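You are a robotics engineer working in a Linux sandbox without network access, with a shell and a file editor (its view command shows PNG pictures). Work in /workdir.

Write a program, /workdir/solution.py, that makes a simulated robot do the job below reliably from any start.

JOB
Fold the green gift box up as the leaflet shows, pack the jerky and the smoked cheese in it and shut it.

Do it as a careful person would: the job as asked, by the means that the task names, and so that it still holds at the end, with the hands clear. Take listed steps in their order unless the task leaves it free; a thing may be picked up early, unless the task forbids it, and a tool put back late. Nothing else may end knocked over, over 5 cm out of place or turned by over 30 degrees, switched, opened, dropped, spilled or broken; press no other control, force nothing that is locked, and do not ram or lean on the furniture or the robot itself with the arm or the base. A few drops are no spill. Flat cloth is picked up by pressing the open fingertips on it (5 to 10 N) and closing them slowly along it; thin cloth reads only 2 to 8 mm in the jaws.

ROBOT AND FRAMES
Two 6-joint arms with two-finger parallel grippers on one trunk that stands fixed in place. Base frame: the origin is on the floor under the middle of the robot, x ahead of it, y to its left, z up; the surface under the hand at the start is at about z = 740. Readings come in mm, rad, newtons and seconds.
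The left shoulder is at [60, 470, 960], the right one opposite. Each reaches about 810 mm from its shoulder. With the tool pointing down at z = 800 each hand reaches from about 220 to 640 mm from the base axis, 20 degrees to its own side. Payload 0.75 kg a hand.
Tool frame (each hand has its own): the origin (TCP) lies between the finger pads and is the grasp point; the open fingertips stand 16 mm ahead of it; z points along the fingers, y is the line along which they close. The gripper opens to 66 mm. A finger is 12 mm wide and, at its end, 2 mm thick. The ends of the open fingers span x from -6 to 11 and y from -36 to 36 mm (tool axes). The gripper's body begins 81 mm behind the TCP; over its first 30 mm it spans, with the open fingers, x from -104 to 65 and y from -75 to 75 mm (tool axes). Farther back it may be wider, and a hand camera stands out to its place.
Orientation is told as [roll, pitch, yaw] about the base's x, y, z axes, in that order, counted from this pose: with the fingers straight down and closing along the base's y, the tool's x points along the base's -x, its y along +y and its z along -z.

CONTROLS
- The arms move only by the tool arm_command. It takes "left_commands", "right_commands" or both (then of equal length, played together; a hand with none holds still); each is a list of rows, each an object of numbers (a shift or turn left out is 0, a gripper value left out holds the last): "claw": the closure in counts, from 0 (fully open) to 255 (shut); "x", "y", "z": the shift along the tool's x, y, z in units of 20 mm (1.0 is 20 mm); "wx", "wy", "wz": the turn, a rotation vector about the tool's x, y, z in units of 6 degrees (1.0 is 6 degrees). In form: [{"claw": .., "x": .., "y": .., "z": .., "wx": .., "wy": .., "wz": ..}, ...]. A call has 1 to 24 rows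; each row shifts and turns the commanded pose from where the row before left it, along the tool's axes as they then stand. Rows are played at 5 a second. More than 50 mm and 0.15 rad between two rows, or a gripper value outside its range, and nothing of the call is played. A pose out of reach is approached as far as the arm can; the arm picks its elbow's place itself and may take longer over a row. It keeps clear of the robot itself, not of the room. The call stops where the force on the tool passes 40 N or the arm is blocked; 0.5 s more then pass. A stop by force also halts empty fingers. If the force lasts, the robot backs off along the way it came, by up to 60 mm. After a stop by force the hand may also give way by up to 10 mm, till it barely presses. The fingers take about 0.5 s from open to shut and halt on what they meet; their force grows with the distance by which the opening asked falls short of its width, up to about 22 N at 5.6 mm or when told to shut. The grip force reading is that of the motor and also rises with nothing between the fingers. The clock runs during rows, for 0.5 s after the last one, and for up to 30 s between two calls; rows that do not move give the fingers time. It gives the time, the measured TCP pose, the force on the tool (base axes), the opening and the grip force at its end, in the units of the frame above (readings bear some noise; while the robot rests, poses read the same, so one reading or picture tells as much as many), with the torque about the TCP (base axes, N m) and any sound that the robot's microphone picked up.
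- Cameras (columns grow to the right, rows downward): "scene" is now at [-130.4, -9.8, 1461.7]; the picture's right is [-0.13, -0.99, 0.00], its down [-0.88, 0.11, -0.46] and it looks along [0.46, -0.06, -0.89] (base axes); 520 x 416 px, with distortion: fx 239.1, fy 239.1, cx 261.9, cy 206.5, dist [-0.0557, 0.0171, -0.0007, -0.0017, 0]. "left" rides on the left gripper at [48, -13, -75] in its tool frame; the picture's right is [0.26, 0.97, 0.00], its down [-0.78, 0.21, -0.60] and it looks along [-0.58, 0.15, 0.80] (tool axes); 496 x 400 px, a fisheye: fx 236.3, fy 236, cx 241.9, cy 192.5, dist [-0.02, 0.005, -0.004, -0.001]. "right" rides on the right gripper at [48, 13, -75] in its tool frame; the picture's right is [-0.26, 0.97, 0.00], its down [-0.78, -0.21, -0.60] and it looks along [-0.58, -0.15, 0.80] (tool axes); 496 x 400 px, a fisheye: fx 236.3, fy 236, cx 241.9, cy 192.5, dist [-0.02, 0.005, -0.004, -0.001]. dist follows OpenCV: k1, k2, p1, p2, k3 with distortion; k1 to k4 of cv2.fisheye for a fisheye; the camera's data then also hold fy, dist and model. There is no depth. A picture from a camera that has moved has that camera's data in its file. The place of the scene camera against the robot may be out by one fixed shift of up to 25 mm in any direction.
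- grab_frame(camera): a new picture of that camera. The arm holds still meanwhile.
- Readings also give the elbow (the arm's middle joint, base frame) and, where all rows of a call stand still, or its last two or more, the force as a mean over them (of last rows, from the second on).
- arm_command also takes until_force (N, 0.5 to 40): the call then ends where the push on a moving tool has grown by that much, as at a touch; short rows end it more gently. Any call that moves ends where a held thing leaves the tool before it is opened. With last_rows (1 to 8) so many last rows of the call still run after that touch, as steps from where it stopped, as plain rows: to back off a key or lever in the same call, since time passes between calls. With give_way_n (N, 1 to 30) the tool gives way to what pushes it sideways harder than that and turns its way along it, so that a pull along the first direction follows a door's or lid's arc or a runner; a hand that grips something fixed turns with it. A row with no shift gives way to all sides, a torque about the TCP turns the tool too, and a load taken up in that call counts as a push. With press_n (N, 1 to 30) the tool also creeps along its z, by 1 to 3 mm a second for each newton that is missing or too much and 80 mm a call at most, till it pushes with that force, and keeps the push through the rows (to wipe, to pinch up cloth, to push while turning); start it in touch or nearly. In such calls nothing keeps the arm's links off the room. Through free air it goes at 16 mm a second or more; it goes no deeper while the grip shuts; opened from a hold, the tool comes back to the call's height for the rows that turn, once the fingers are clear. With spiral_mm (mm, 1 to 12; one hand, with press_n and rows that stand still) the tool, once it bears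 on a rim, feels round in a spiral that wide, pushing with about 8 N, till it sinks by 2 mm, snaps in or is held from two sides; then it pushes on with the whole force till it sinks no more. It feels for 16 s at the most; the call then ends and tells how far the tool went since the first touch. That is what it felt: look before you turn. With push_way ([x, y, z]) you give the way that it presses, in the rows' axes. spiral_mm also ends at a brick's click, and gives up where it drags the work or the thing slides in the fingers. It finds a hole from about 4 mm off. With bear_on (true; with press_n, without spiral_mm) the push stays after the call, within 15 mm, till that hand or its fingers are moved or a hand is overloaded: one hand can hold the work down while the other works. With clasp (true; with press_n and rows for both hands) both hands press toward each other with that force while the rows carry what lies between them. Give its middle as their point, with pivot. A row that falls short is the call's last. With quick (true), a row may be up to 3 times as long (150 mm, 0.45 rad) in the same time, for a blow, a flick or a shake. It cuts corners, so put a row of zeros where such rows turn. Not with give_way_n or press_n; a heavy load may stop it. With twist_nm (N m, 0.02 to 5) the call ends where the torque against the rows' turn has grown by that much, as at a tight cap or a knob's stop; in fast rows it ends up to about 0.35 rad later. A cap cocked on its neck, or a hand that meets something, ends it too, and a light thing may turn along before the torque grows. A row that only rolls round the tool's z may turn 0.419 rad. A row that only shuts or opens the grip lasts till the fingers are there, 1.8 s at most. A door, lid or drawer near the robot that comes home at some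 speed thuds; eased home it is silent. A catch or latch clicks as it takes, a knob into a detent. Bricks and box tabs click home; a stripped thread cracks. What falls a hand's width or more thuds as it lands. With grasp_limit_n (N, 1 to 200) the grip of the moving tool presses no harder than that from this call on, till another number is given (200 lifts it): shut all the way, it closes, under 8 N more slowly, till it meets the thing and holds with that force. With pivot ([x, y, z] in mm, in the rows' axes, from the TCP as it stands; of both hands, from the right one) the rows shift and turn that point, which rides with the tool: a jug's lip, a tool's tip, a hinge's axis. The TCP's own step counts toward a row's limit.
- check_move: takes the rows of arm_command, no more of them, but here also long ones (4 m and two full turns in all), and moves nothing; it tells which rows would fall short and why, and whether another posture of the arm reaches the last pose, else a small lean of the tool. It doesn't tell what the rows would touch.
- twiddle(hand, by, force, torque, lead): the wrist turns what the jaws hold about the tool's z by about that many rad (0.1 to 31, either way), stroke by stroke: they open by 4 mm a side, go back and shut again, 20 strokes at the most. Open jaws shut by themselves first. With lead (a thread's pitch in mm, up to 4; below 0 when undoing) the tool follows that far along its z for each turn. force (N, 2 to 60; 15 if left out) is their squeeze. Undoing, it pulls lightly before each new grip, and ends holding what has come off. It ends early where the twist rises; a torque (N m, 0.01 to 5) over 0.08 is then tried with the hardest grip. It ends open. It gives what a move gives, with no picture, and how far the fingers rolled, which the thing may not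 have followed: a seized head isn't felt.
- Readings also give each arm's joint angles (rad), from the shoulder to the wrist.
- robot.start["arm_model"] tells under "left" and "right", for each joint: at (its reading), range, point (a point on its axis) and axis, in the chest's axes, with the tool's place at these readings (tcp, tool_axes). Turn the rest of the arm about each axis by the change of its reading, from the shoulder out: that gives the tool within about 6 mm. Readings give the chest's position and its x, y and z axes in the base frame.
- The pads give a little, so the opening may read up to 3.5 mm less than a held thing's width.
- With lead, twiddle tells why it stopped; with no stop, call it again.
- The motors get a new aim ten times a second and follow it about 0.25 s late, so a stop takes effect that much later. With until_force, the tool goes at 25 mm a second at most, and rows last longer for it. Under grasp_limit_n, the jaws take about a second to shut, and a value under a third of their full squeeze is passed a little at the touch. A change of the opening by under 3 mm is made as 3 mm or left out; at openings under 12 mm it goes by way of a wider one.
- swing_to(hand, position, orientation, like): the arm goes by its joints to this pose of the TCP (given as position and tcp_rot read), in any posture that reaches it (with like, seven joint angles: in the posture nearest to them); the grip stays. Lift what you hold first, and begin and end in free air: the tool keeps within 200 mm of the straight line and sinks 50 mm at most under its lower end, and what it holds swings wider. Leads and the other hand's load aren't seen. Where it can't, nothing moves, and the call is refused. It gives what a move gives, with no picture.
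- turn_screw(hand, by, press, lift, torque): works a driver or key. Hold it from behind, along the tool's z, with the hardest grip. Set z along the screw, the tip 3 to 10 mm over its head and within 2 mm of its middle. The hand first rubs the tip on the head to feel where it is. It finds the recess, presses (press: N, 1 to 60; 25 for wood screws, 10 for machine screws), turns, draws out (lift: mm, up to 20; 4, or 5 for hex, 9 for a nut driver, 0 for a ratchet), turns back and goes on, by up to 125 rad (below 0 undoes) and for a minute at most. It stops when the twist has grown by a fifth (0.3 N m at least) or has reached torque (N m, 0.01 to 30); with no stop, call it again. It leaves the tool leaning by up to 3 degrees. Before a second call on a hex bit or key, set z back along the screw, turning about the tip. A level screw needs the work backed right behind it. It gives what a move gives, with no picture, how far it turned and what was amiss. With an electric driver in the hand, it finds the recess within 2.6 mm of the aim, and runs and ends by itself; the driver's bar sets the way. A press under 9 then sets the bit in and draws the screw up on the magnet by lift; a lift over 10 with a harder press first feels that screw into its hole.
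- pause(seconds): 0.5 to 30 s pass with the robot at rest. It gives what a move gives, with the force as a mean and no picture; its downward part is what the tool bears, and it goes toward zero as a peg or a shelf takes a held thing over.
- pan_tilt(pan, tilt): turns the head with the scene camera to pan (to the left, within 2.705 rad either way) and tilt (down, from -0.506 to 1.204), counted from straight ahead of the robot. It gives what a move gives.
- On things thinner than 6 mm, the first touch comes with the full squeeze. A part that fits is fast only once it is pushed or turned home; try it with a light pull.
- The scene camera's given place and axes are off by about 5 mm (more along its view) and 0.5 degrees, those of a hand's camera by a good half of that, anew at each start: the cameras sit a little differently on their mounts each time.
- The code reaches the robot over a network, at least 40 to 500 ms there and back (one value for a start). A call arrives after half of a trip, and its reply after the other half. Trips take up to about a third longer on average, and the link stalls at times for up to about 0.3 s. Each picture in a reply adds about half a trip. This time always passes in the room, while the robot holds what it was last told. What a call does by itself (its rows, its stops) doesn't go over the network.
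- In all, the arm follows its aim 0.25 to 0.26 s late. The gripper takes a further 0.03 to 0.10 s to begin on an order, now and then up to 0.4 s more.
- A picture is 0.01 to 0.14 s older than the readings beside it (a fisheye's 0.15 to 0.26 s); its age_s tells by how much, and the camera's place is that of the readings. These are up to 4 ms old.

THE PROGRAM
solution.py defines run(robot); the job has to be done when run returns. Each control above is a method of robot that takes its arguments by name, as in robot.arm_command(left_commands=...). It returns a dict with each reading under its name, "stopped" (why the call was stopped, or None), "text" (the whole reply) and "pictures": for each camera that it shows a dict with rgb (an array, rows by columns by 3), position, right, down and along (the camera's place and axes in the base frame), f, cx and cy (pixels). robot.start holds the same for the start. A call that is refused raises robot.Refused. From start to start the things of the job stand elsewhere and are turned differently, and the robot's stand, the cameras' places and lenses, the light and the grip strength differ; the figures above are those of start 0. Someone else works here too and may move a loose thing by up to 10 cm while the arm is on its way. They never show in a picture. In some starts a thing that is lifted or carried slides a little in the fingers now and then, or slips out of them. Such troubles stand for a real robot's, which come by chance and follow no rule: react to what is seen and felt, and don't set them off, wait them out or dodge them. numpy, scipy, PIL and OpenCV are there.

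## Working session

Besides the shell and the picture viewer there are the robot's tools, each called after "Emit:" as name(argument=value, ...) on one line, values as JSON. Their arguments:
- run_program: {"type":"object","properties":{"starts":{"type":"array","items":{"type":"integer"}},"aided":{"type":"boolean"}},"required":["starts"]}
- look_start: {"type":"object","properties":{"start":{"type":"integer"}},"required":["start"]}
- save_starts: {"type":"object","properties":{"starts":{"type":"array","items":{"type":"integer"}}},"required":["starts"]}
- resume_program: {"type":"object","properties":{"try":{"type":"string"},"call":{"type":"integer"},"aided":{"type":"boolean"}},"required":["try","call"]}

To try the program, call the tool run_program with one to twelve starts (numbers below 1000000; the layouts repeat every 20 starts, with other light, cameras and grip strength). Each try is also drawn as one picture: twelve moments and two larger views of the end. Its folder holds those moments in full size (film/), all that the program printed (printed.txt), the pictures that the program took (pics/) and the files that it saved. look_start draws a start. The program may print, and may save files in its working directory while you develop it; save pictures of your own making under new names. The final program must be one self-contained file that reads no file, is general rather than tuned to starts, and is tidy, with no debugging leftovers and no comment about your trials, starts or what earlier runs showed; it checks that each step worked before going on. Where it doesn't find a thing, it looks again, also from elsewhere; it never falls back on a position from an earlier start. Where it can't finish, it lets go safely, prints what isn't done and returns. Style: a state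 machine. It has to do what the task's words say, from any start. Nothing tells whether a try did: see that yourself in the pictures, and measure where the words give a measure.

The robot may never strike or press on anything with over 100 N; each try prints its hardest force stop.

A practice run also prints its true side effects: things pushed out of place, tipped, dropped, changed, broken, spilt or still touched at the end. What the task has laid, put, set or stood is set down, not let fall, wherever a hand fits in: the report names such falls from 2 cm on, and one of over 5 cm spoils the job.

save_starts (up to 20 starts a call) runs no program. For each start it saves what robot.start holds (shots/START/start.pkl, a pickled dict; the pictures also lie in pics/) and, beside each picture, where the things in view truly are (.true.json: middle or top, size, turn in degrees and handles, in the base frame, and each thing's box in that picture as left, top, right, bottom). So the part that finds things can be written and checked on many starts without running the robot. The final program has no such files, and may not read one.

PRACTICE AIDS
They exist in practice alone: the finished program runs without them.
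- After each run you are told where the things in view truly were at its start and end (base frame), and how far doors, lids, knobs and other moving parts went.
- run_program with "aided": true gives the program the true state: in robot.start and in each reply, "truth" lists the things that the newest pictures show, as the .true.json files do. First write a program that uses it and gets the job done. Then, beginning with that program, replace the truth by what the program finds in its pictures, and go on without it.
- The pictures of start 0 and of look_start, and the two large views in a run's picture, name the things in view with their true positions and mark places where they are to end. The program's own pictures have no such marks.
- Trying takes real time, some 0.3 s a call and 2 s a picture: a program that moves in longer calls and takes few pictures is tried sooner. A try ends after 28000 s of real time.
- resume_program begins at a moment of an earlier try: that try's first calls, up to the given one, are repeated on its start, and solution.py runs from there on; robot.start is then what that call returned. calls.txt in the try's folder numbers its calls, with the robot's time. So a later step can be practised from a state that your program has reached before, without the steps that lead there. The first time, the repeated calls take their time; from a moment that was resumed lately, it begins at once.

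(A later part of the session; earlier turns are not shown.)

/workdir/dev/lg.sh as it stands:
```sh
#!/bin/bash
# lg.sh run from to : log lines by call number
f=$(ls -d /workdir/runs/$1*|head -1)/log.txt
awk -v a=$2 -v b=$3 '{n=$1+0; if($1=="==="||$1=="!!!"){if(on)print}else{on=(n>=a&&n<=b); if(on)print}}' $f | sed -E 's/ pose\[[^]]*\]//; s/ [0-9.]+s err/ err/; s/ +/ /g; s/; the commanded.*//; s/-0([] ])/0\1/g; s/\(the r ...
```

```bash
cd /workdir; dev/lg.sh 053_start23 372 380 200;  dev/lg.sh 053_start23 398 409 200 | grep -v -e draw_back -e let_go -e rest:; dev/lg.sh 053_start23 444 468 200;  dev/lg.sh 053_start23 512 532 200
```

```text
373 LOOK right True n231 s0.76 err[4.8 5.9 0.9] T=1~0/4 I=11~3/7 LFe=85~3/82
374 get_under_inner_wall:1270 r[2 -190 73] e[2 0 0] F[-5 -4 4] o59 box[-5 -6 1 -1 0]
375 get_under_inner_wall:1271 r[2 -186 25] e[2 1 1] F[-3 -3 5] o59 box[-5 -6 1 -1 0]
376 get_under_inner_wall:1272 r[1 -133 64] e[1 -4 -2] F[0 -7 -6] o59 box[-5 -5 1 -1 0] F=8 T=31 I=29
377 get_under_inner_wall:1274 r[2 -161 38] e[2 -11 -8] F[-3 -8 2] o2 box[-5 -5 1 0 0] I=17
378 crease_front:1295 r[6 -165 25] e[6 -8 8] F[0 0 0] o2 box[-3 -2 1 0 0] F=0 T=18 I=22 stopped in row 6 (right hand): the force on the tool passed its limit at 40 N 
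!!! TROUBLE the move was stopped: stopped in row 6 (right hand): the force on the tool passed its limit at 40 N 
379 draw_back:930 r[6 -165 24] e[0 -1 -1] F[-1 -1 -3] o24 box[-3 -2 1 0 0] T=16 I=11
380 draw_back:932 r[3 -209 66] e[-2 0 0] F[4 4 -6] o44 box[-3 -2 1 0 0]
398 hold_floor:1250 l[-3 20 4] e[-3 -2 1] F[-3 5 6] o0 box[-4 -6 2 -1 0]
399 hold_floor:1250 l[-2 19 4] e[-2 -3 1] F[-1 1 25] o0 box[-4 -6 1 -1 0]
400 look:947 r[-40 -241 108] e[0 -1 -2] F[0 -1 2] o66 box[-4 -6 1 -1 0]
402 LOOK right True n219 s0.77 err[4.7 7.5 1. ] T=1~0/16 I=24~2/11 LBe=91~3/88
403 get_under_inner_wall:1270 r[4 -192 74] e[4 -2 1] F[-4 -4 5] o58 box[-5 -7 1 -1 0]
404 get_under_inner_wall:1271 r[0 -187 25] e[0 0 0] F[-4 -4 6] o58 box[-5 -7 1 -1 0]
405 get_under_inner_wall:1272 r[-1 -132 66] e[-1 -2 0] F[-2 -7 -7] o58 box[-5 -7 1 -1 0] F=12 T=34 I=24
406 get_under_inner_wall:1274 r[0 -162 38] e[0 -12 -8] F[-1 -9 5] o2 box[-5 -6 1 0 0] F=8 T=27 I=15
407 crease_front:1295 r[4 -165 24] e[4 -8 7] F[0 1 1] o2 box[-2 -4 1 1 0] F=0 T=19 I=22 stopped in row 6 (right hand): the force on the tool passed its limit at 40 N 
!!! TROUBLE the move was stopped: stopped in row 6 (right hand): the force on the tool passed its limit at 40 N 
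444 roll_front:1322 r[64 -183 93] e[0 -2 -4] F[8 6 -5] o40 box[-4 -7 1 0 0]
445 roll_front:1323 r[65 -165 49] e[1 -2 0] F[-4 -2 4] o46 box[-4 -7 1 0 0]
446 roll_front:1324 r[64 -70 51] e[0 -1 -3] F[-6 -7 5] o43 box[-4 -7 1 0 0] F=90 T=26 I=60 Rs=87 RFe=90 LFe=91
447 roll_front:1328 r[63 -73 22] e[-1 2 0] F[-10 -13 12] o30 box[-4 -7 1 0 0] T=39 I=109
448 roll_front:1331 r[63 -78 20] e[-1 1 0] F[-3 -4 6] o22 box[-4 -7 1 0 0] T=44 I=116
449 roll_front:1334 r[62 -74 12] e[-2 -4 -6] F[-14 -16 9] o30 box[-4 -7 1 0 0] T=37
450 roll_front:1331 r[63 -83 13] e[-1 -4 -7] F[8 9 -4] o10 box[-4 -7 1 0 0] T=56 I=122
=== latch_front () call 450 t=828
451 latch_front:1350 l[1 21 4] e[2 0 1] F[-3 4 3] o0 box[-3 -6 2 -1 0] T=59
452 latch_front:1350 l[0 21 81] e[1 0 -2] F[-1 1 -5] o0 box[-3 -4 2 -1 0]
453 latch_front:1351 r[62 -81 15] e[-2 -3 -5] F[3 5 -6] o8 box[-3 -4 4 -1 1]
454 latch_front:1352 l[-70 51 103] e[0 1 -2] F[0 1 -5] o0 box[-3 -4 5 -1 1]
455 latch_front:1353 l[-73 -77 68] e[-1 -1 -2] F[-6 13 0] o0 box[-2 -3 5 -1 1]
456 latch_front:1354 l[-72 -77 63] e[0 -1 3] F[0 -2 7] o0 box[0 -5 4 -2 1]
457 latch_front:1356 l[-70 -77 59] e[2 -1 2] F[4 -11 28] o0 r[67 -81 16] e[3 -3 -4] F[2 2 -7] o8 box[2 -3 3 -1 1]
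458 latch_front:1358 l[-71 -77 59] e[1 -1 3] F[0 0 31] o0 box[2 -3 3 -1 1] I=119
459 latch_front:1359 r[65 -81 15] e[1 -3 -5] F[13 14 -4] o13 box[2 -3 2 -1 0] T=69 I=108
460 latch_front:1363 r[65 -81 16] e[1 -3 -4] F[-4 -4 1] o10 box[3 -4 2 -2 1]
461 latch_front:1358 l[-70 -77 58] e[2 -1 2] F[5 -14 36] o0 box[3 -4 2 -2 1]
462 latch_front:1359 r[65 -81 19] e[1 -2 -1] F[2 4 0] o13 box[3 -4 2 -2 0]
463 latch_front:1363 r[65 -81 19] e[1 -3 -1] F[1 2 0] o10 box[2 -3 2 -2 0]
464 latch_front:1358 l[-70 -76 58] e[2 0 2] F[-1 2 34] o0 box[2 -3 2 -2 0]
465 latch_front:1359 r[65 -81 16] e[1 -3 -4] F[10 10 -2] o16 box[2 -3 2 -2 0]
466 latch_front:1363 r[65 -82 17] e[1 -3 -3] F[-6 -5 -1] o10 box[3 -4 2 -2 0]
467 latch_front:1358 l[-70 -76 58] e[2 0 2] F[-1 -1 36] o0 box[3 -4 2 -2 0]
468 latch_front:1359 r[65 -82 17] e[1 -3 -3] F[2 3 -1] o20 box[3 -4 2 -2 0]
512 roll_front:1322 r[60 -183 97] e[-4 -1 0] F[-5 -5 2] o42 box[-5 -7 1 -1 0]
513 roll_front:1323 r[64 -164 50] e[0 0 1] F[-6 -2 5] o45 box[-5 -7 1 -1 0]
514 roll_front:1324 r[61 -72 47] e[-3 -4 -7] F[-8 -8 3] o45 box[-5 -7 1 -1 0] F=85 RFe=89 LFe=89
515 roll_front:1328 r[61 -79 13] e[-3 -4 -10] F[-6 -8 6] o18 box[-5 -6 1 -1 0] F=89 T=56 I=111
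516 roll_front:1331 r[61 -83 13] e[-3 -5 -7] F[-13 -15 5] o10 box[-5 -6 1 -1 0] I=120
=== latch_front () call 516 t=944
517 latch_front:1350 l[2 19 5] e[2 -3 2] F[0 -2 0] o0 box[-4 -4 2 -1 0] T=60
518 latch_front:1350 l[-1 22 79] e[-1 0 -4] F[1 1 -6] o0 box[-4 -3 2 -1 0]
519 latch_front:1351 r[62 -78 13] e[-2 0 -7] F[-1 -1 -1] o8 box[-3 0 2 -1 0]
520 latch_front:1352 l[-69 50 103] e[1 0 -2] F[1 0 -5] o0 box[-3 0 2 -1 0]
521 latch_front:1353 l[-73 -74 68] e[-1 2 -2] F[-4 11 2] o0 box[-3 0 2 -1 0]
522 latch_front:1354 l[-73 -75 61] e[-1 1 1] F[-1 1 5] o0 box[-3 0 2 -1 0]
523 latch_front:1356 l[-73 -75 59] e[-1 1 2] F[-4 7 25] o0 r[63 -78 13] e[-1 0 -7] F[4 3 2] o8 box[-2 0 2 -1 0] T=64 I=116
524 latch_front:1358 l[-73 -74 58] e[-1 2 2] F[1 -1 31] o0 box[-2 0 1 -1 0]
525 latch_front:1359 r[61 -78 13] e[-3 0 -7] F[0 1 1] o13 box[-2 -1 2 -2 0] T=70 I=106
526 latch_front:1363 r[61 -78 13] e[-3 0 -7] F[-2 -1 1] o11 box[-2 -1 2 -2 0]
527 latch_front:1358 l[-73 -75 58] e[-1 1 2] F[-2 4 32] o0 box[-2 -1 2 -2 0]
528 latch_front:1359 r[62 -78 12] e[-2 1 -8] F[2 2 1] o14 box[-2 -1 2 -2 0]
529 latch_front:1363 r[62 -78 12] e[-2 0 -8] F[-1 -2 0] o11 box[-2 -1 2 -2 0]
530 latch_front:1358 l[-73 -75 58] e[-1 1 2] F[1 -4 38] o0 box[-2 -1 2 -2 0]
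531 latch_front:1359 r[62 -78 11] e[-2 0 -9] F[6 7 1] o16 box[-2 -1 2 -2 0]
532 latch_front:1363 r[62 -78 11] e[-2 0 -9] F[0 0 0] o11 box[-2 -1 2 -2 0]
```

```bash
cd /workdir; for r in 052_start20 052_start21 051_start0 051_start1 051_start11; do echo "--- $r"; n=$(grep -m1 "=== latch_front" runs/$r/log.txt | awk '{print $5}'); [ -n "$n" ] && dev/lg.sh $r $((n-1)) $((n+16)) 200 | sed '/=== raise_back/,$d' | sed '/draw_back/,$d' | grep -v " l\[-*[0-9] " ; done; ls runs/052_start20 | grep -v -e look_ -e state_; sed -n '/def roll_front/,/def clamp_front/p' runs/052_start20/solution.py 2>/dev/null | tail -55
```

```text
--- 052_start20
344 roll_front:1305 r[62 -73 28] e[-2 1 6] F[-11 -16 17] o21 box[-1 0 1 0 0] T=37 I=118
345 roll_front:1307 r[63 -79 25] e[-1 -1 5] F[-11 -14 14] o8 box[-1 0 1 0 0] T=54 I=124
=== latch_front () call 345 t=642
348 latch_front:1325 r[63 -78 24] e[-1 0 4] F[-11 -15 8] o8 box[0 1 2 0 0]
349 latch_front:1326 l[-71 48 106] e[-1 -2 1] F[2 0 -5] o0 box[1 2 2 0 0]
350 latch_front:1327 l[-70 -76 71] e[2 0 1] F[-5 13 1] o0 box[1 2 2 0 0]
351 latch_front:1328 l[-70 -76 60] e[2 0 0] F[-1 0 4] o0 box[1 2 1 0 0]
352 latch_front:1330 l[-70 -75 58] e[2 1 1] F[1 -4 25] o0 r[64 -77 22] e[0 1 2] F[-10 -13 9] o9 box[1 2 2 0 0] T=80 I=100 Ls=89 heard: click, click
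353 latch_front:1336 l[-70 -75 58] e[2 1 1] F[-3 11 4] o0 box[1 2 2 0 0]
354 latch_front:1336 l[-71 -74 91] e[1 2 -1] F[0 0 -5] o0 box[1 2 2 0 0]
355 latch_front:1337 l[-67 48 104] e[3 -2 -1] F[5 -9 -1] o0 box[1 2 2 0 0]
356 latch_front:1348 l[-46 121 153] e[4 1 -2] F[5 -8 -2] o0 box[1 2 2 0 0]
357 release_front:1365 r[63 -78 18] e[-1 1 -2] F[-11 -14 2] o24 box[1 2 2 0 0]
358 release_front:1366 r[62 -79 95] e[-2 0 -5] F[0 0 -6] o24 box[1 2 2 0 0]
--- 052_start21
339 roll_front:1305 r[61 -70 29] e[-3 5 6] F[-11 -14 14] o24 box[0 -3 1 0 0] T=30 I=120
340 roll_front:1307 r[61 -76 24] e[-3 3 4] F[-5 -7 11] o12 box[0 -3 1 0 0] F=90 T=48 I=123
=== latch_front () call 340 t=694
343 latch_front:1325 r[62 -77 23] e[-2 1 3] F[-3 -3 6] o8 box[1 -2 2 0 0]
344 latch_front:1326 l[-69 50 104] e[1 0 -1] F[2 -2 -5] o0 box[1 -2 1 0 0]
345 latch_front:1327 l[-72 -76 69] e[0 0 -1] F[-6 14 1] o0 box[1 -2 1 0 0]
346 latch_front:1328 l[-72 -75 60] e[0 1 0] F[0 -2 3] o0 box[1 -2 2 0 0]
347 latch_front:1330 l[-72 -75 58] e[0 1 1] F[0 -3 22] o0 r[62 -76 22] e[-2 2 2] F[-8 -9 8] o9 box[1 -2 2 0 0] T=68 I=112 Ls=88
348 latch_front:1333 l[-72 -75 57] e[0 1 1] F[3 -7 28] o0 box[1 -2 2 0 0] T=80 I=100 heard: click, click
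349 latch_front:1334 r[62 -77 15] e[-2 1 -5] F[-2 -1 2] o13 box[1 -2 2 0 0] T=83 I=97
350 latch_front:1335 r[62 -77 15] e[-2 1 -5] F[-10 -12 2] o9 box[2 -2 2 -1 0]
351 latch_front:1336 l[-72 -74 57] e[0 2 1] F[-6 13 5] o0 box[2 -2 1 -1 0] T=86
352 latch_front:1336 l[-71 -76 89] e[1 0 -2] F[0 -3 -5] o0 box[2 -2 1 -1 0]
353 latch_front:1337 l[-69 49 103] e[1 -1 -2] F[4 -10 -2] o0 box[2 -2 1 -1 0]
354 latch_front:1348 l[-49 120 154] e[1 0 -1] F[5 -9 -1] o0 box[2 -2 1 -1 0]
355 release_front:1365 r[61 -78 14] e[-3 0 -6] F[-3 -3 0] o24 box[2 -2 2 -1 0]
356 release_front:1366 r[61 -76 97] e[-3 2 -3] F[0 0 -4] o24 box[2 -2 2 -1 0]
--- 051_start0
375 carry_by_front:1043 r[68 -82 19] e[4 -4 -1] F[-5 -14 4] o8 box[0 -5 2 0 0]
376 carry_by_front:1045 r[65 -78 19] e[1 0 -1] F[6 9 -4] o8 box[-4 -2 2 0 0]
=== latch_front () call 376 t=695
377 latch_front:1280 r[63 -79 22] e[-1 -1 -4] F[-10 -12 2] o14 box[-3 -4 3 -1 1] T=51
378 latch_front:1281 r[64 -78 22] e[0 0 -4] F[-4 -4 1] o9 box[-3 -1 3 -1 1] T=57
379 look:911 l[-68 19 108] e[-1 0 -1] F[-4 9 1] o66 box[-2 -1 4 -1 1] T=60
380 look:911 l[-71 10 109] e[-1 0 -1] F[-4 10 0] o66 box[-2 -1 4 -1 1]
382 LOOK left True n125 s0.89 err[3. 0.9 0.7] Rs=91~0/88 RFe=84~1/90 RBe=84~3/69 LFe=84~3/90
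383 latch_front:1284 l[-72 -77 69] e[0 -1 -1] F[0 -1 1] o10 box[-3 -1 4 -1 1]
384 latch_front:1285 l[-71 -75 62] e[1 1 2] F[-1 1 6] o0 box[-2 -2 3 -1 1]
385 latch_front:1288 l[-71 -75 60] e[1 0 1] F[1 -3 19] o0 r[66 -79 19] e[2 0 -3] F[0 0 13] o9 box[-1 -2 2 0 0]
386 latch_front:1288 l[-71 -75 59] e[1 0 2] F[2 -7 26] o0 r[66 -79 18] e[2 0 0] F[5 6 15] o9 box[-1 -2 1 0 0] T=64 I=116
387 latch_front:1288 l[-71 -75 59] e[1 1 3] F[3 -8 33] o0 r[66 -79 18] e[2 0 2] F[3 3 18] o9 box[-1 -1 1 0 0] T=68 I=112
388 latch_front:1288 l[-71 -74 59] e[1 1 3] F[-1 1 33] o0 r[66 -79 18] e[2 0 3] F[3 4 17] o9 box[-1 -1 1 0 0] T=72 I=108
389 latch_front:1288 l[-70 -74 59] e[2 1 3] F[-6 14 34] o0 r[66 -78 18] e[2 0 5] F[2 1 19] o9 box[-1 -1 1 0 0]
390 latch_front:1292 r[57 -78 6] e[-7 0 -7] F[2 4 2] o24 box[-1 -1 1 0 0] T=89 I=92 heard: click, click
391 latch_front:1293 l[-70 -74 57] e[2 1 1] F[0 1 7] o0 box[-1 -1 1 0 0]
392 latch_front:1293 l[-70 -73 83] e[2 2 -3] F[0 -1 -5] o0 box[2 -2 2 0 0]
--- 051_start1
368 carry_by_front:1043 r[68 -81 19] e[4 -2 -1] F[-10 -18 4] o8 box[0 -6 2 -1 0]
369 carry_by_front:1045 r[64 -77 19] e[0 1 -1] F[9 13 -4] o8 box[-5 -3 2 0 0]
=== latch_front () call 369 t=695
370 latch_front:1280 r[64 -79 23] e[0 -1 -3] F[-14 -16 2] o13 box[-5 -7 11 0 5] T=53
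371 latch_front:1281 r[64 -79 23] e[0 -1 -3] F[-12 -12 3] o9 box[-4 -3 13 -1 5] T=58
372 look:911 l[-68 19 107] e[-1 1 -2] F[-5 10 0] o66 box[-3 -3 13 -1 5]
373 look:911 l[-70 10 108] e[0 0 -2] F[-5 10 0] o66 box[-3 -3 13 -1 5]
375 LOOK left True n88 s0.60 err[ 3.9 20.8 1.1] RFe=84~1/90 RBe=85~3/68 LFe=85~3/90
376 latch_front:1284 l[-74 -77 69] e[-2 -2 -1] F[-3 3 2] o19 box[0 -24 13 -1 5]
377 latch_front:1285 l[-78 -77 60] e[-6 -2 0] F[-3 2 4] o2 box[8 -26 7 -3 3]
378 latch_front:1288 l[-73 -69 49] e[-1 7 -9] F[1 -3 13] o2 r[77 -88 19] e[13 -10 -2] F[-9 -15 10] o9 box[13 -13 1 -1 0]
379 latch_front:1288 l[-73 -69 49] e[-1 7 -8] F[-1 3 19] o2 r[77 -88 19] e[13 -10 1] F[12 4 14] o9 box[13 -13 1 -1 0]
380 latch_front:1288 l[-73 -69 47] e[-1 7 -9] F[-1 1 22] o2 r[77 -88 19] e[13 -10 2] F[10 4 16] o9 box[13 -13 1 -1 0]
381 latch_front:1288 l[-73 -68 44] e[-1 7 -12] F[1 -2 22] o2 r[77 -88 19] e[13 -10 4] F[8 2 18] o9 box[13 -13 1 -1 0]
382 latch_front:1288 l[-73 -68 42] e[-1 8 -14] F[4 -8 22] o2 r[77 -88 19] e[13 -10 5] F[-7 -14 20] o9 box[13 -13 1 -1 0]
383 latch_front:1292 r[62 -80 6] e[-2 -2 -7] F[-8 -10 1] o24 box[13 -13 2 0 1] T=51 I=112
384 latch_front:1293 l[-75 -66 41] e[-3 9 -15] F[-3 5 0] o2 box[12 -12 2 0 0]
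385 latch_front:1293 l[-65 -66 72] e[7 9 -14] F[5 -2 -12] o4 box[11 -12 17 0 10] B=3
!!! TROUBLE the tabs did not click
--- 051_start11
334 carry_by_front:1043 r[68 -75 29] e[4 3 9] F[-9 -15 0] o8 box[-6 4 9 1 1] I=120
335 carry_by_front:1045 r[69 -75 31] e[5 4 11] F[10 14 -6] o8 box[-4 5 12 0 1]
=== latch_front () call 335 t=638
336 latch_front:1280 r[68 -74 37] e[4 4 11] F[-15 -16 1] o12 box[-5 2 11 0 4] T=53
337 latch_front:1281 r[69 -74 38] e[5 4 12] F[-2 -2 0] o9 box[-4 5 17 0 0] T=58
338 look:911 l[-66 16 115] e[1 -2 6] F[-5 8 0] o66 box[-3 6 16 0 1]
339 look:911 l[-69 8 117] e[1 -2 7] F[-4 10 0] o66 box[-3 6 16 0 1]
341 LOOK left True n127 s0.75 err[-2.7 10.9 -0.5] RFe=81~2/90 RBe=85~3/81 Ls=91~0/88 LFe=84~1/90
342 latch_front:1284 l[-68 -77 77] e[4 -2 7] F[-7 13 0] o34 box[3 -11 16 1 1]
343 latch_front:1285 l[-67 -77 67] e[5 -1 7] F[0 0 3] o0 box[3 -11 15 1 1]
344 latch_front:1288 l[-70 -69 50] e[2 7 -9] F[-4 8 5] o0 r[69 -79 23] e[5 -1 1] F[3 0 3] o9 box[-5 -2 2 2 0]
345 latch_front:1288 l[-72 -64 38] e[0 12 -19] F[1 -2 3] o0 r[69 -79 23] e[5 -1 4] F[-6 -11 7] o9 box[-5 -1 2 2 0]
346 latch_front:1288 l[-73 -61 31] e[-1 15 -25] F[2 -2 4] o0 r[69 -79 22] e[5 0 6] F[-12 -15 8] o9 box[-4 0 1 2 0]
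347 latch_front:1288 l[-71 -56 26] e[1 19 -30] F[-1 4 5] o0 r[69 -79 22] e[5 -1 6] F[-9 -14 8] o9 box[-4 0 1 2 0]
348 latch_front:1288 l[-69 -54 23] e[3 21 -33] F[-2 7 5] o0 r[69 -78 22] e[4 -1 6] F[-9 -13 8] o9 box[-4 0 1 2 0]
349 latch_front:1292 r[65 -75 20] e[0 2 4] F[-11 -13 0] o23 box[-7 -3 2 1 0] T=49 I=111
350 latch_front:1293 l[-67 -67 45] e[5 9 -11] F[3 -5 -4] o0 box[-8 -4 2 2 0]
351 latch_front:1293 l[-65 -75 93] e[7 0 7] F[2 -3 -3] o0 box[-8 -4 2 2 0]
!!! TROUBLE the tabs did not click
calls.txt
film
film.png
flog.txt
log.txt
pics
printed.txt
solution.py

        rig.go(right, [behind(-165, 108, 35, 40), behind(-160, 80, 50, 46), behind(-150, 68, 55, 46)], 20)
        rig.go(right, [behind(-132, 70, 55, 46), behind(-105, 77, 55, 46, V), spanning(65, 4, 74, 54, 1.5 * V - Z),
                       spanning(76, 5, 76, 46, 1.5 * V - 2 * Z), spanning(85, 8, 80, 35, V - 3 * Z)], 8)
        for hinge, angle in (("front", 52), ("top", 25), ("inner", 72)):
            self.box.expect(hinge, angle, 8)
        rig.go(right, [spanning(*folds, V - 5 * Z, 38, pitch) for *folds, pitch in (
            (88, 10, 102, 26, -1), (89, 12, 120, 18, -2), (90, 26, 124, 10, -5), (90, 44, 122, 4, -7))], 6)
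        rig.go(right, [astride_front(u, 20, 0, 3, -8)], wait=3, grasp_limit_n=200)
        if not 5 < right.opening < 13:
            raise Trouble(f"the front wall reads {right.opening:.0f} mm between the fingers")

    def latch_front(self):
        """Presses the wall's top down till the tabs click, while the right hand keeps the wall shut."""
        rig, left, right, clicks = self.rig, self.left, self.right, self.rig.clicks
        if not left.pressing:
            return ("crease_front",)
        floor, aside = rig.here(left), Way(vec(-70, 50, 105), leaning(180, 2, -U))

        def on_top(z, force=0):
            return Way(vec(-72, -76, z), aside.axes, -force * Z, 0)

        def caging(gap, force):
            return astride_front(64, 20, gap, force, -8)

        rig.lift(left, 80)
        rig.go(right, [caging(0, 0)], grasp_limit_n=10)
        rig.travel(left, aside, wait=0)
        rig.go(left, [shifted(on_top(80), -10 * U), on_top(70)])
        rig.go(left, [on_top(60)], 4)
        left.pressing = True
        rig.go_both([on_top(58.5, 12), on_top(57, 20)], [caging(0, 3)])
        for force, gap in ((25, 13), (28, 13), (30, 16), (31, 20)):
            if rig.clicks == clicks:
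                rig.go(left, [on_top(56, force)], wait=2)
                rig.go(right, [caging(gap, 4)], wait=3)
                rig.go(right, [caging(0, 2)], wait=4)
        rig.lift(left, 35)
        rig.go(left, [aside], wait=0)
        if rig.clicks == clicks:
            rig.travel(left, shifted(floor, 87 * Z), wait=0)
            rig.press(left, floor, 24)
            rig.open(right, 40)
            raise Trouble("the tabs did not click")
        for hinge, angle in (("front", 90), ("top", 86), ("inner", 94)):
            self.box.expect(hinge, angle, 1)
        for su in (FAR, NEAR):
            for hinge in (("side", su), ("ear", su, FRONT)):
                self.box.expect(hinge, 89.5, 1)
        rig.go(left, [shifted(aside, vec(20, 70, 50))], wait=0)
        self.release_front()

    # ---- the back wall and the lid

    def clamp_front(self, down=14):
```

```bash
cd /workdir; dev/lg.sh 053_start23 116 123 150; echo; dev/lg.sh 053_start22 98 104 150; echo; dev/lg.sh 053_start35 98 105 150; echo; dev/lg.sh 053_start24 94 102 170; dev/lg.sh 053_start24 111 120 170; dev/lg.sh 053_start24 128 142 170
```

```text
116 PACK right jerky 0.78 [ 322. -256. 93.] err[9. 6.] 1
117 pick:1565 r[323 -257 66] e[1 -1 -1] F[-5 -4 1] o66 box[320 156 2 -2 0]
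118 pick:1566 r[320 -256 6] e[-2 0 -1] F[1 1 4] o66 box[320 156 2 -2 0]
119 pick:1567 r[320 -256 5] e[-2 0 -2] F[0 1 4] o50 box[320 156 2 -2 0]
120 pick:1569 r[320 -256 37] e[-2 0 -2] F[0 -1 -6] o50 box[320 156 2 -2 0]
121 set_aside:1611 r[315 -324 37] e[0 1 -3] F[6 4 -4] o50 box[320 156 2 -2 0]
122 put:1577 r[315 -325 24] e[0 0 -1] F[2 1 -2] o33 box[320 156 2 -2 0] stopped in row 1 (right hand): the held thing left the tool
!!! TROUBLE the move was stopped: stopped in row 1 (right hand): the held thing left the tool
123 draw_back:930 r[314 -326 24] e[-1 -1 0] F[0 -1 -1] o45 box[320 156 2 -2 0]

 99 PACK right jerky 0.82 [ 328. -174. 87.] err[8. 6.] 0
100 pick:1565 r[327 -175 67] e[-1 -1 0] F[-6 -7 1] o66 box[380 157 2 2 0]
101 pick:1566 r[328 -175 8] e[0 -1 1] F[1 2 2] o66 box[380 157 2 2 0]
102 pick:1567 r[326 -176 6] e[-2 -2 -1] F[0 -1 3] o50 box[380 157 2 2 0]
103 pick:1569 r[327 -175 40] e[-1 -1 1] F[-3 -2 0] o34 box[380 157 2 2 0] stopped in row 3 (right hand): the held thing left the tool
!!! TROUBLE the move was stopped: stopped in row 3 (right hand): the held thing left the tool
104 draw_back:930 r[328 -173 40] e[1 1 0] F[2 1 0] o46 box[380 157 2 2 0]

 99 PACK right smoked cheese 0.65 [530. -82. 138.] err[10. -1.] 3
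100 pick:1565 r[529 -82 69] e[-1 0 -2] F[-12 -10 2] o66 box[385 173 2 6 0]
101 pick:1566 r[529 -83 9] e[-1 -1 -2] F[1 1 3] o66 box[385 173 2 6 0]
102 pick:1567 r[528 -84 6] e[-2 -2 -5] F[3 2 4] o46 box[385 173 2 6 0]
103 pick:1569 r[529 -83 38] e[-1 -1 -5] F[2 1 -6] o46 box[385 173 2 6 0]
104 set_aside:1611 r[510 -192 41] e[0 -2 -2] F[0 -1 0] o16 box[385 173 2 6 0] stopped in row 7 (right hand): the held thing left the tool
!!! TROUBLE the move was stopped: stopped in row 7 (right hand): the held thing left the tool
105 draw_back:930 r[510 -192 41] e[0 0 0] F[-1 0 -1] o28 box[385 173 2 6 0]

 94 rest:940 r[309 -319 200] e[-1 1 0] F[6 4 0] o66 box[387 170 2 0 0]
 96 close_look:1548 r[479 -99 74] e[1 -2 -1] F[-12 -12 0] o66 box[387 170 2 0 0]
 98 PACK right smoked cheese 0.63 [550. -26. 105.] err[4. 7.] 1
 99 pick:1565 r[548 -27 67] e[-2 -1 -5] F[-4 -2 3] o66 box[387 170 2 0 0]
100 pick:1566 r[550 -25 13] e[0 1 1] F[-13 -10 8] o66 box[387 170 2 0 0]
101 pick:1567 r[551 -24 11] e[1 2 0] F[-13 -8 5] o50 box[387 170 2 0 0]
!!! TROUBLE the smoked cheese is not between the fingers
102 draw_back:930 r[553 -25 12] e[3 1 1] F[-4 -4 4] o62 box[387 170 2 0 0]
111 PACK scene smoked cheese 0.49 [554. -32. 96.] err[6. 1.] -2
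112 rest:940 r[309 -323 200] e[-1 -3 0] F[5 4 0] o66 box[387 170 2 0 0]
114 close_look:1548 r[478 -99 73] e[-1 -1 -2] F[-12 -12 1] o66 box[387 170 2 0 0]
116 PACK right smoked cheese 0.63 [552. -26. 99.] err[4. 7.] 1
117 pick:1565 r[551 -27 68] e[-1 -1 -3] F[-2 0 3] o66 box[387 170 2 0 0]
118 pick:1566 r[552 -26 12] e[0 0 1] F[-10 -7 8] o66 box[387 170 2 0 0]
119 pick:1567 r[553 -26 10] e[1 0 -1] F[-7 -5 3] o0 box[387 170 2 0 0]
!!! TROUBLE the smoked cheese is not between the fingers
120 draw_back:927 r[551 -28 46] e[-1 -2 -5] F[1 0 -5] o0 box[387 170 2 0 0]
128 PACK scene smoked cheese 0.52 [ 540. -108. 105.] err[6. 0.] 1
129 rest:940 r[309 -323 198] e[-1 -3 -2] F[4 3 0] o66 box[387 170 2 0 0]
130 PACK scene jerky 0.79 [ 396. -148. 18.] err[2. 0.] 0
131 rest:940 r[309 -323 198] e[-1 -3 -2] F[4 3 -1] o66 box[387 170 2 0 0]
133 close_look:1548 r[343 -197 74] e[-2 0 -1] F[-5 -6 2] o66 box[387 170 2 0 0]
135 PACK right jerky 0.82 [ 398. -144. 18.] err[4. 4.] 0
136 pick:1565 r[396 -145 66] e[-2 -1 -1] F[-7 -7 2] o66 box[387 170 2 0 0]
137 pick:1566 r[396 -145 5] e[-2 -1 -2] F[-1 -2 3] o66 box[387 170 2 0 0]
138 pick:1567 r[395 -146 4] e[-3 -2 -3] F[-2 -4 4] o50 box[387 170 2 0 0]
139 pick:1569 r[396 -145 36] e[-2 -1 -3] F[1 0 -6] o50 box[387 170 2 0 0]
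140 set_aside:1611 r[478 -222 39] e[-2 -2 -1] F[-10 -6 1] o50 box[387 170 2 0 0]
141 put:1577 r[478 -221 24] e[-2 -1 -1] F[0 1 2] o50 box[387 170 2 0 0]
142 put:1578 r[478 -221 5] e[-2 -1 -3] F[1 1 4] o50 box[387 170 2 0 0]
```

```bash
cd /workdir; dev/lg.sh 053_start24 310 336 190; grep -h "LOOK left.*Fe=" runs/053_start*/log.txt | grep -v "F=" | sed -E 's/ pose\[[^]]*\]//' | awk 'NR%3==0' | cut -c1-170 | head -24
```

```text
311 fold_ear:1220 l[45 80 37] e[0 2 0] F[8 -5 -4] o2 box[0 0 5 0 0] RBe=90
312 fold_ear:1221 l[44 81 37] e[-1 2 0] F[8 -5 -4] o30 box[0 0 5 0 0]
313 fold_ear:1222 l[44 80 81] e[0 1 -1] F[-1 -1 -6] o30 box[0 0 5 0 0]
314 fold_ears:1238 r[-64 -177 5] e[1 1 2] F[-1 -3 4] o0 box[0 0 5 0 0]
315 fold_ears:1238 r[-65 -176 53] e[0 2 0] F[1 4 -5] o0 box[0 -1 2 0 0] T=0 I=12
316 fold_ears:1239 r[-24 -267 91] e[1 1 -2] F[6 7 -3] o0 box[0 -1 2 0 0]
=== fold_ears (-1,) call 316 t=598
317 look:947 l[-51 91 150] e[-1 1 0] F[7 -6 -1] o66 box[0 -1 2 0 0]
319 LOOK left True n213 s0.89 err[0.4 2. 0.9] LFe=-18~8/-36 LBe=1~1/-36
320 fold_ears:1232 r[65 -181 51] e[0 -3 -2] F[-10 -8 3] o0 box[0 -2 2 -1 0]
321 fold_ears:1233 r[65 -181 15] e[0 -3 -2] F[-3 -3 3] o0 box[0 -2 2 -1 0]
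322 fold_ears:1233 r[66 -179 6] e[1 -1 3] F[-9 -8 7] o0 box[0 -1 3 -1 1] T=-3 I=5
323 fold_ears:1233 r[67 -178 5] e[2 0 2] F[6 5 16] o0 box[0 0 3 -1 1]
324 fold_ear:1213 l[-101 -109 76] e[-4 1 -1] F[-4 10 1] o52 box[0 0 3 -1 1]
325 fold_ear:1214 l[-101 -109 31] e[-4 2 -1] F[0 0 2] o52 box[0 0 3 -1 1]
326 fold_ear:1215 l[-100 -108 29] e[-3 3 -3] F[2 -3 2] o2 box[0 0 3 -1 1] LFe=-20
327 fold_ear:1217 l[-56 -69 31] e[-2 0 -1] F[5 -10 -6] o2 box[0 0 6 0 0] LFe=105
328 fold_ear:1217 l[-74 -51 32] e[-4 -3 0] F[6 -10 -6] o3 box[-3 -2 6 0 0] Ls=85 LFe=145
330 fold_ear:1220 l[-57 -79 32] e[-4 -1 0] F[-5 7 2] o2 box[-2 -1 6 0 0] Ls=88 LFe=89
331 fold_ear:1221 l[-56 -80 33] e[-3 -1 1] F[-5 8 2] o30 box[-2 -1 6 0 0] LFe=84
332 fold_ear:1222 l[-56 -80 78] e[-3 -2 1] F[0 -1 -5] o30 box[-2 -1 6 0 0]
333 fold_ear:1213 l[-86 120 82] e[0 -1 0] F[5 -5 -3] o52 box[-2 -1 6 0 0]
334 fold_ear:1214 l[-86 122 38] e[0 1 1] F[0 -1 3] o52 box[-2 -1 3 0 1]
335 fold_ear:1215 l[-87 124 37] e[-1 4 0] F[1 1 2] o0 box[-2 -1 3 0 1]
!!! TROUBLE an ear is not between the fingers
336 draw_back:927 l[-85 122 76] e[1 1 -1] F[-1 1 -5] o0 box[-2 -1 3 0 1]
254 LOOK left True n230 s0.97 0.8s err[4.3 5.3 0.7] T=0~0/4 I=18~1/12 RFe=-39~1/-36 RBe=-38~8/-36 LFe=-20~10/-16
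221 LOOK left True n218 s0.96 0.6s err[2.9 5.7 0.5] T=0~0/5? I=19~1/10? RFe=-33~1/-20
259 LOOK left True n164 s0.95 0.7s err[1.8 6.4 1.1] T=0~0/5 I=19~1/10 RFe=-33~1/-22 RBe=-34~0/-27 Ls=91~1/91 LFe=-20~10/-32 LBe=-22~9/-32
308 LOOK left True n202 s0.89 1.2s err[2.2 5.6 0.5] T=1~0/4 LFe=-18~8/-32 LBe=3~1/-32
262 LOOK left True n179 s0.99 0.4s err[-2.2  1.5  1. ] Ls=84~1/84 LFe=-20~10/-12
289 LOOK left True n196 s0.86 0.9s err[-2.1  2.9  0.7] RFe=-36~1/-33 RBe=-47~5/-33 LFe=-20~10/-36 LBe=-13~4/-36
359 LOOK left True n228 s0.88 1.2s err[-0.4  1.5  0.4] LFe=84~8/84 LBe=-39~1/-36
261 LOOK left True n238 s0.98 0.8s err[-0.  -2.9 -0.8] I=18~1/14 RFe=-37~1/-34 RBe=-36~8/-34
207 LOOK left True n170 s0.97 0.6s err[ 4.  -1.3 -0.5] T=0~0/5 I=18~1/10 Ls=84~1/84 LFe=-20~10/-14
234 LOOK left True n181 s0.88 1.3s err[ 2.7 -1.1 -0.2] T=0~0/5 I=18~1/10 RFe=-33~1/-31 RBe=-36~8/-31 LFe=-20~10/-38 LBe=-15~5/-38
251 LOOK left True n178 s0.93 0.6s err[5.2 3.3 0.8] I=19~1/15 Ls=86~1/87 LFe=-20~10/-24
300 LOOK left True n246 s0.98 0.9s err[ 7.   4.5 -0.4] LFe=-18~8/-24 LBe=-27~1/-24
229 LOOK left True n234 s0.97 0.6s err[ 9.  -2.   0.2] I=20~1/17 RFe=-19~1/-15
276 LOOK left True n164 s0.96 1.0s err[ 7.2 -0.6  1. ] I=20~1/17 RFe=-19~1/-15 Ls=87~1/87 LFe=-20~10/-24
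325 LOOK left True n232 s0.97 1.4s err[ 7.5 -0.4 -0.1] LFe=-18~8/-24 LBe=-26~1/-24
213 LOOK left True n253 s0.94 1.5s err[3.8 1.2 0. ] I=19~1/15 RFe=-39~1/-35 RBe=-38~8/-35 LFe=-20~10/-25 LBe=-28~1/-25
```

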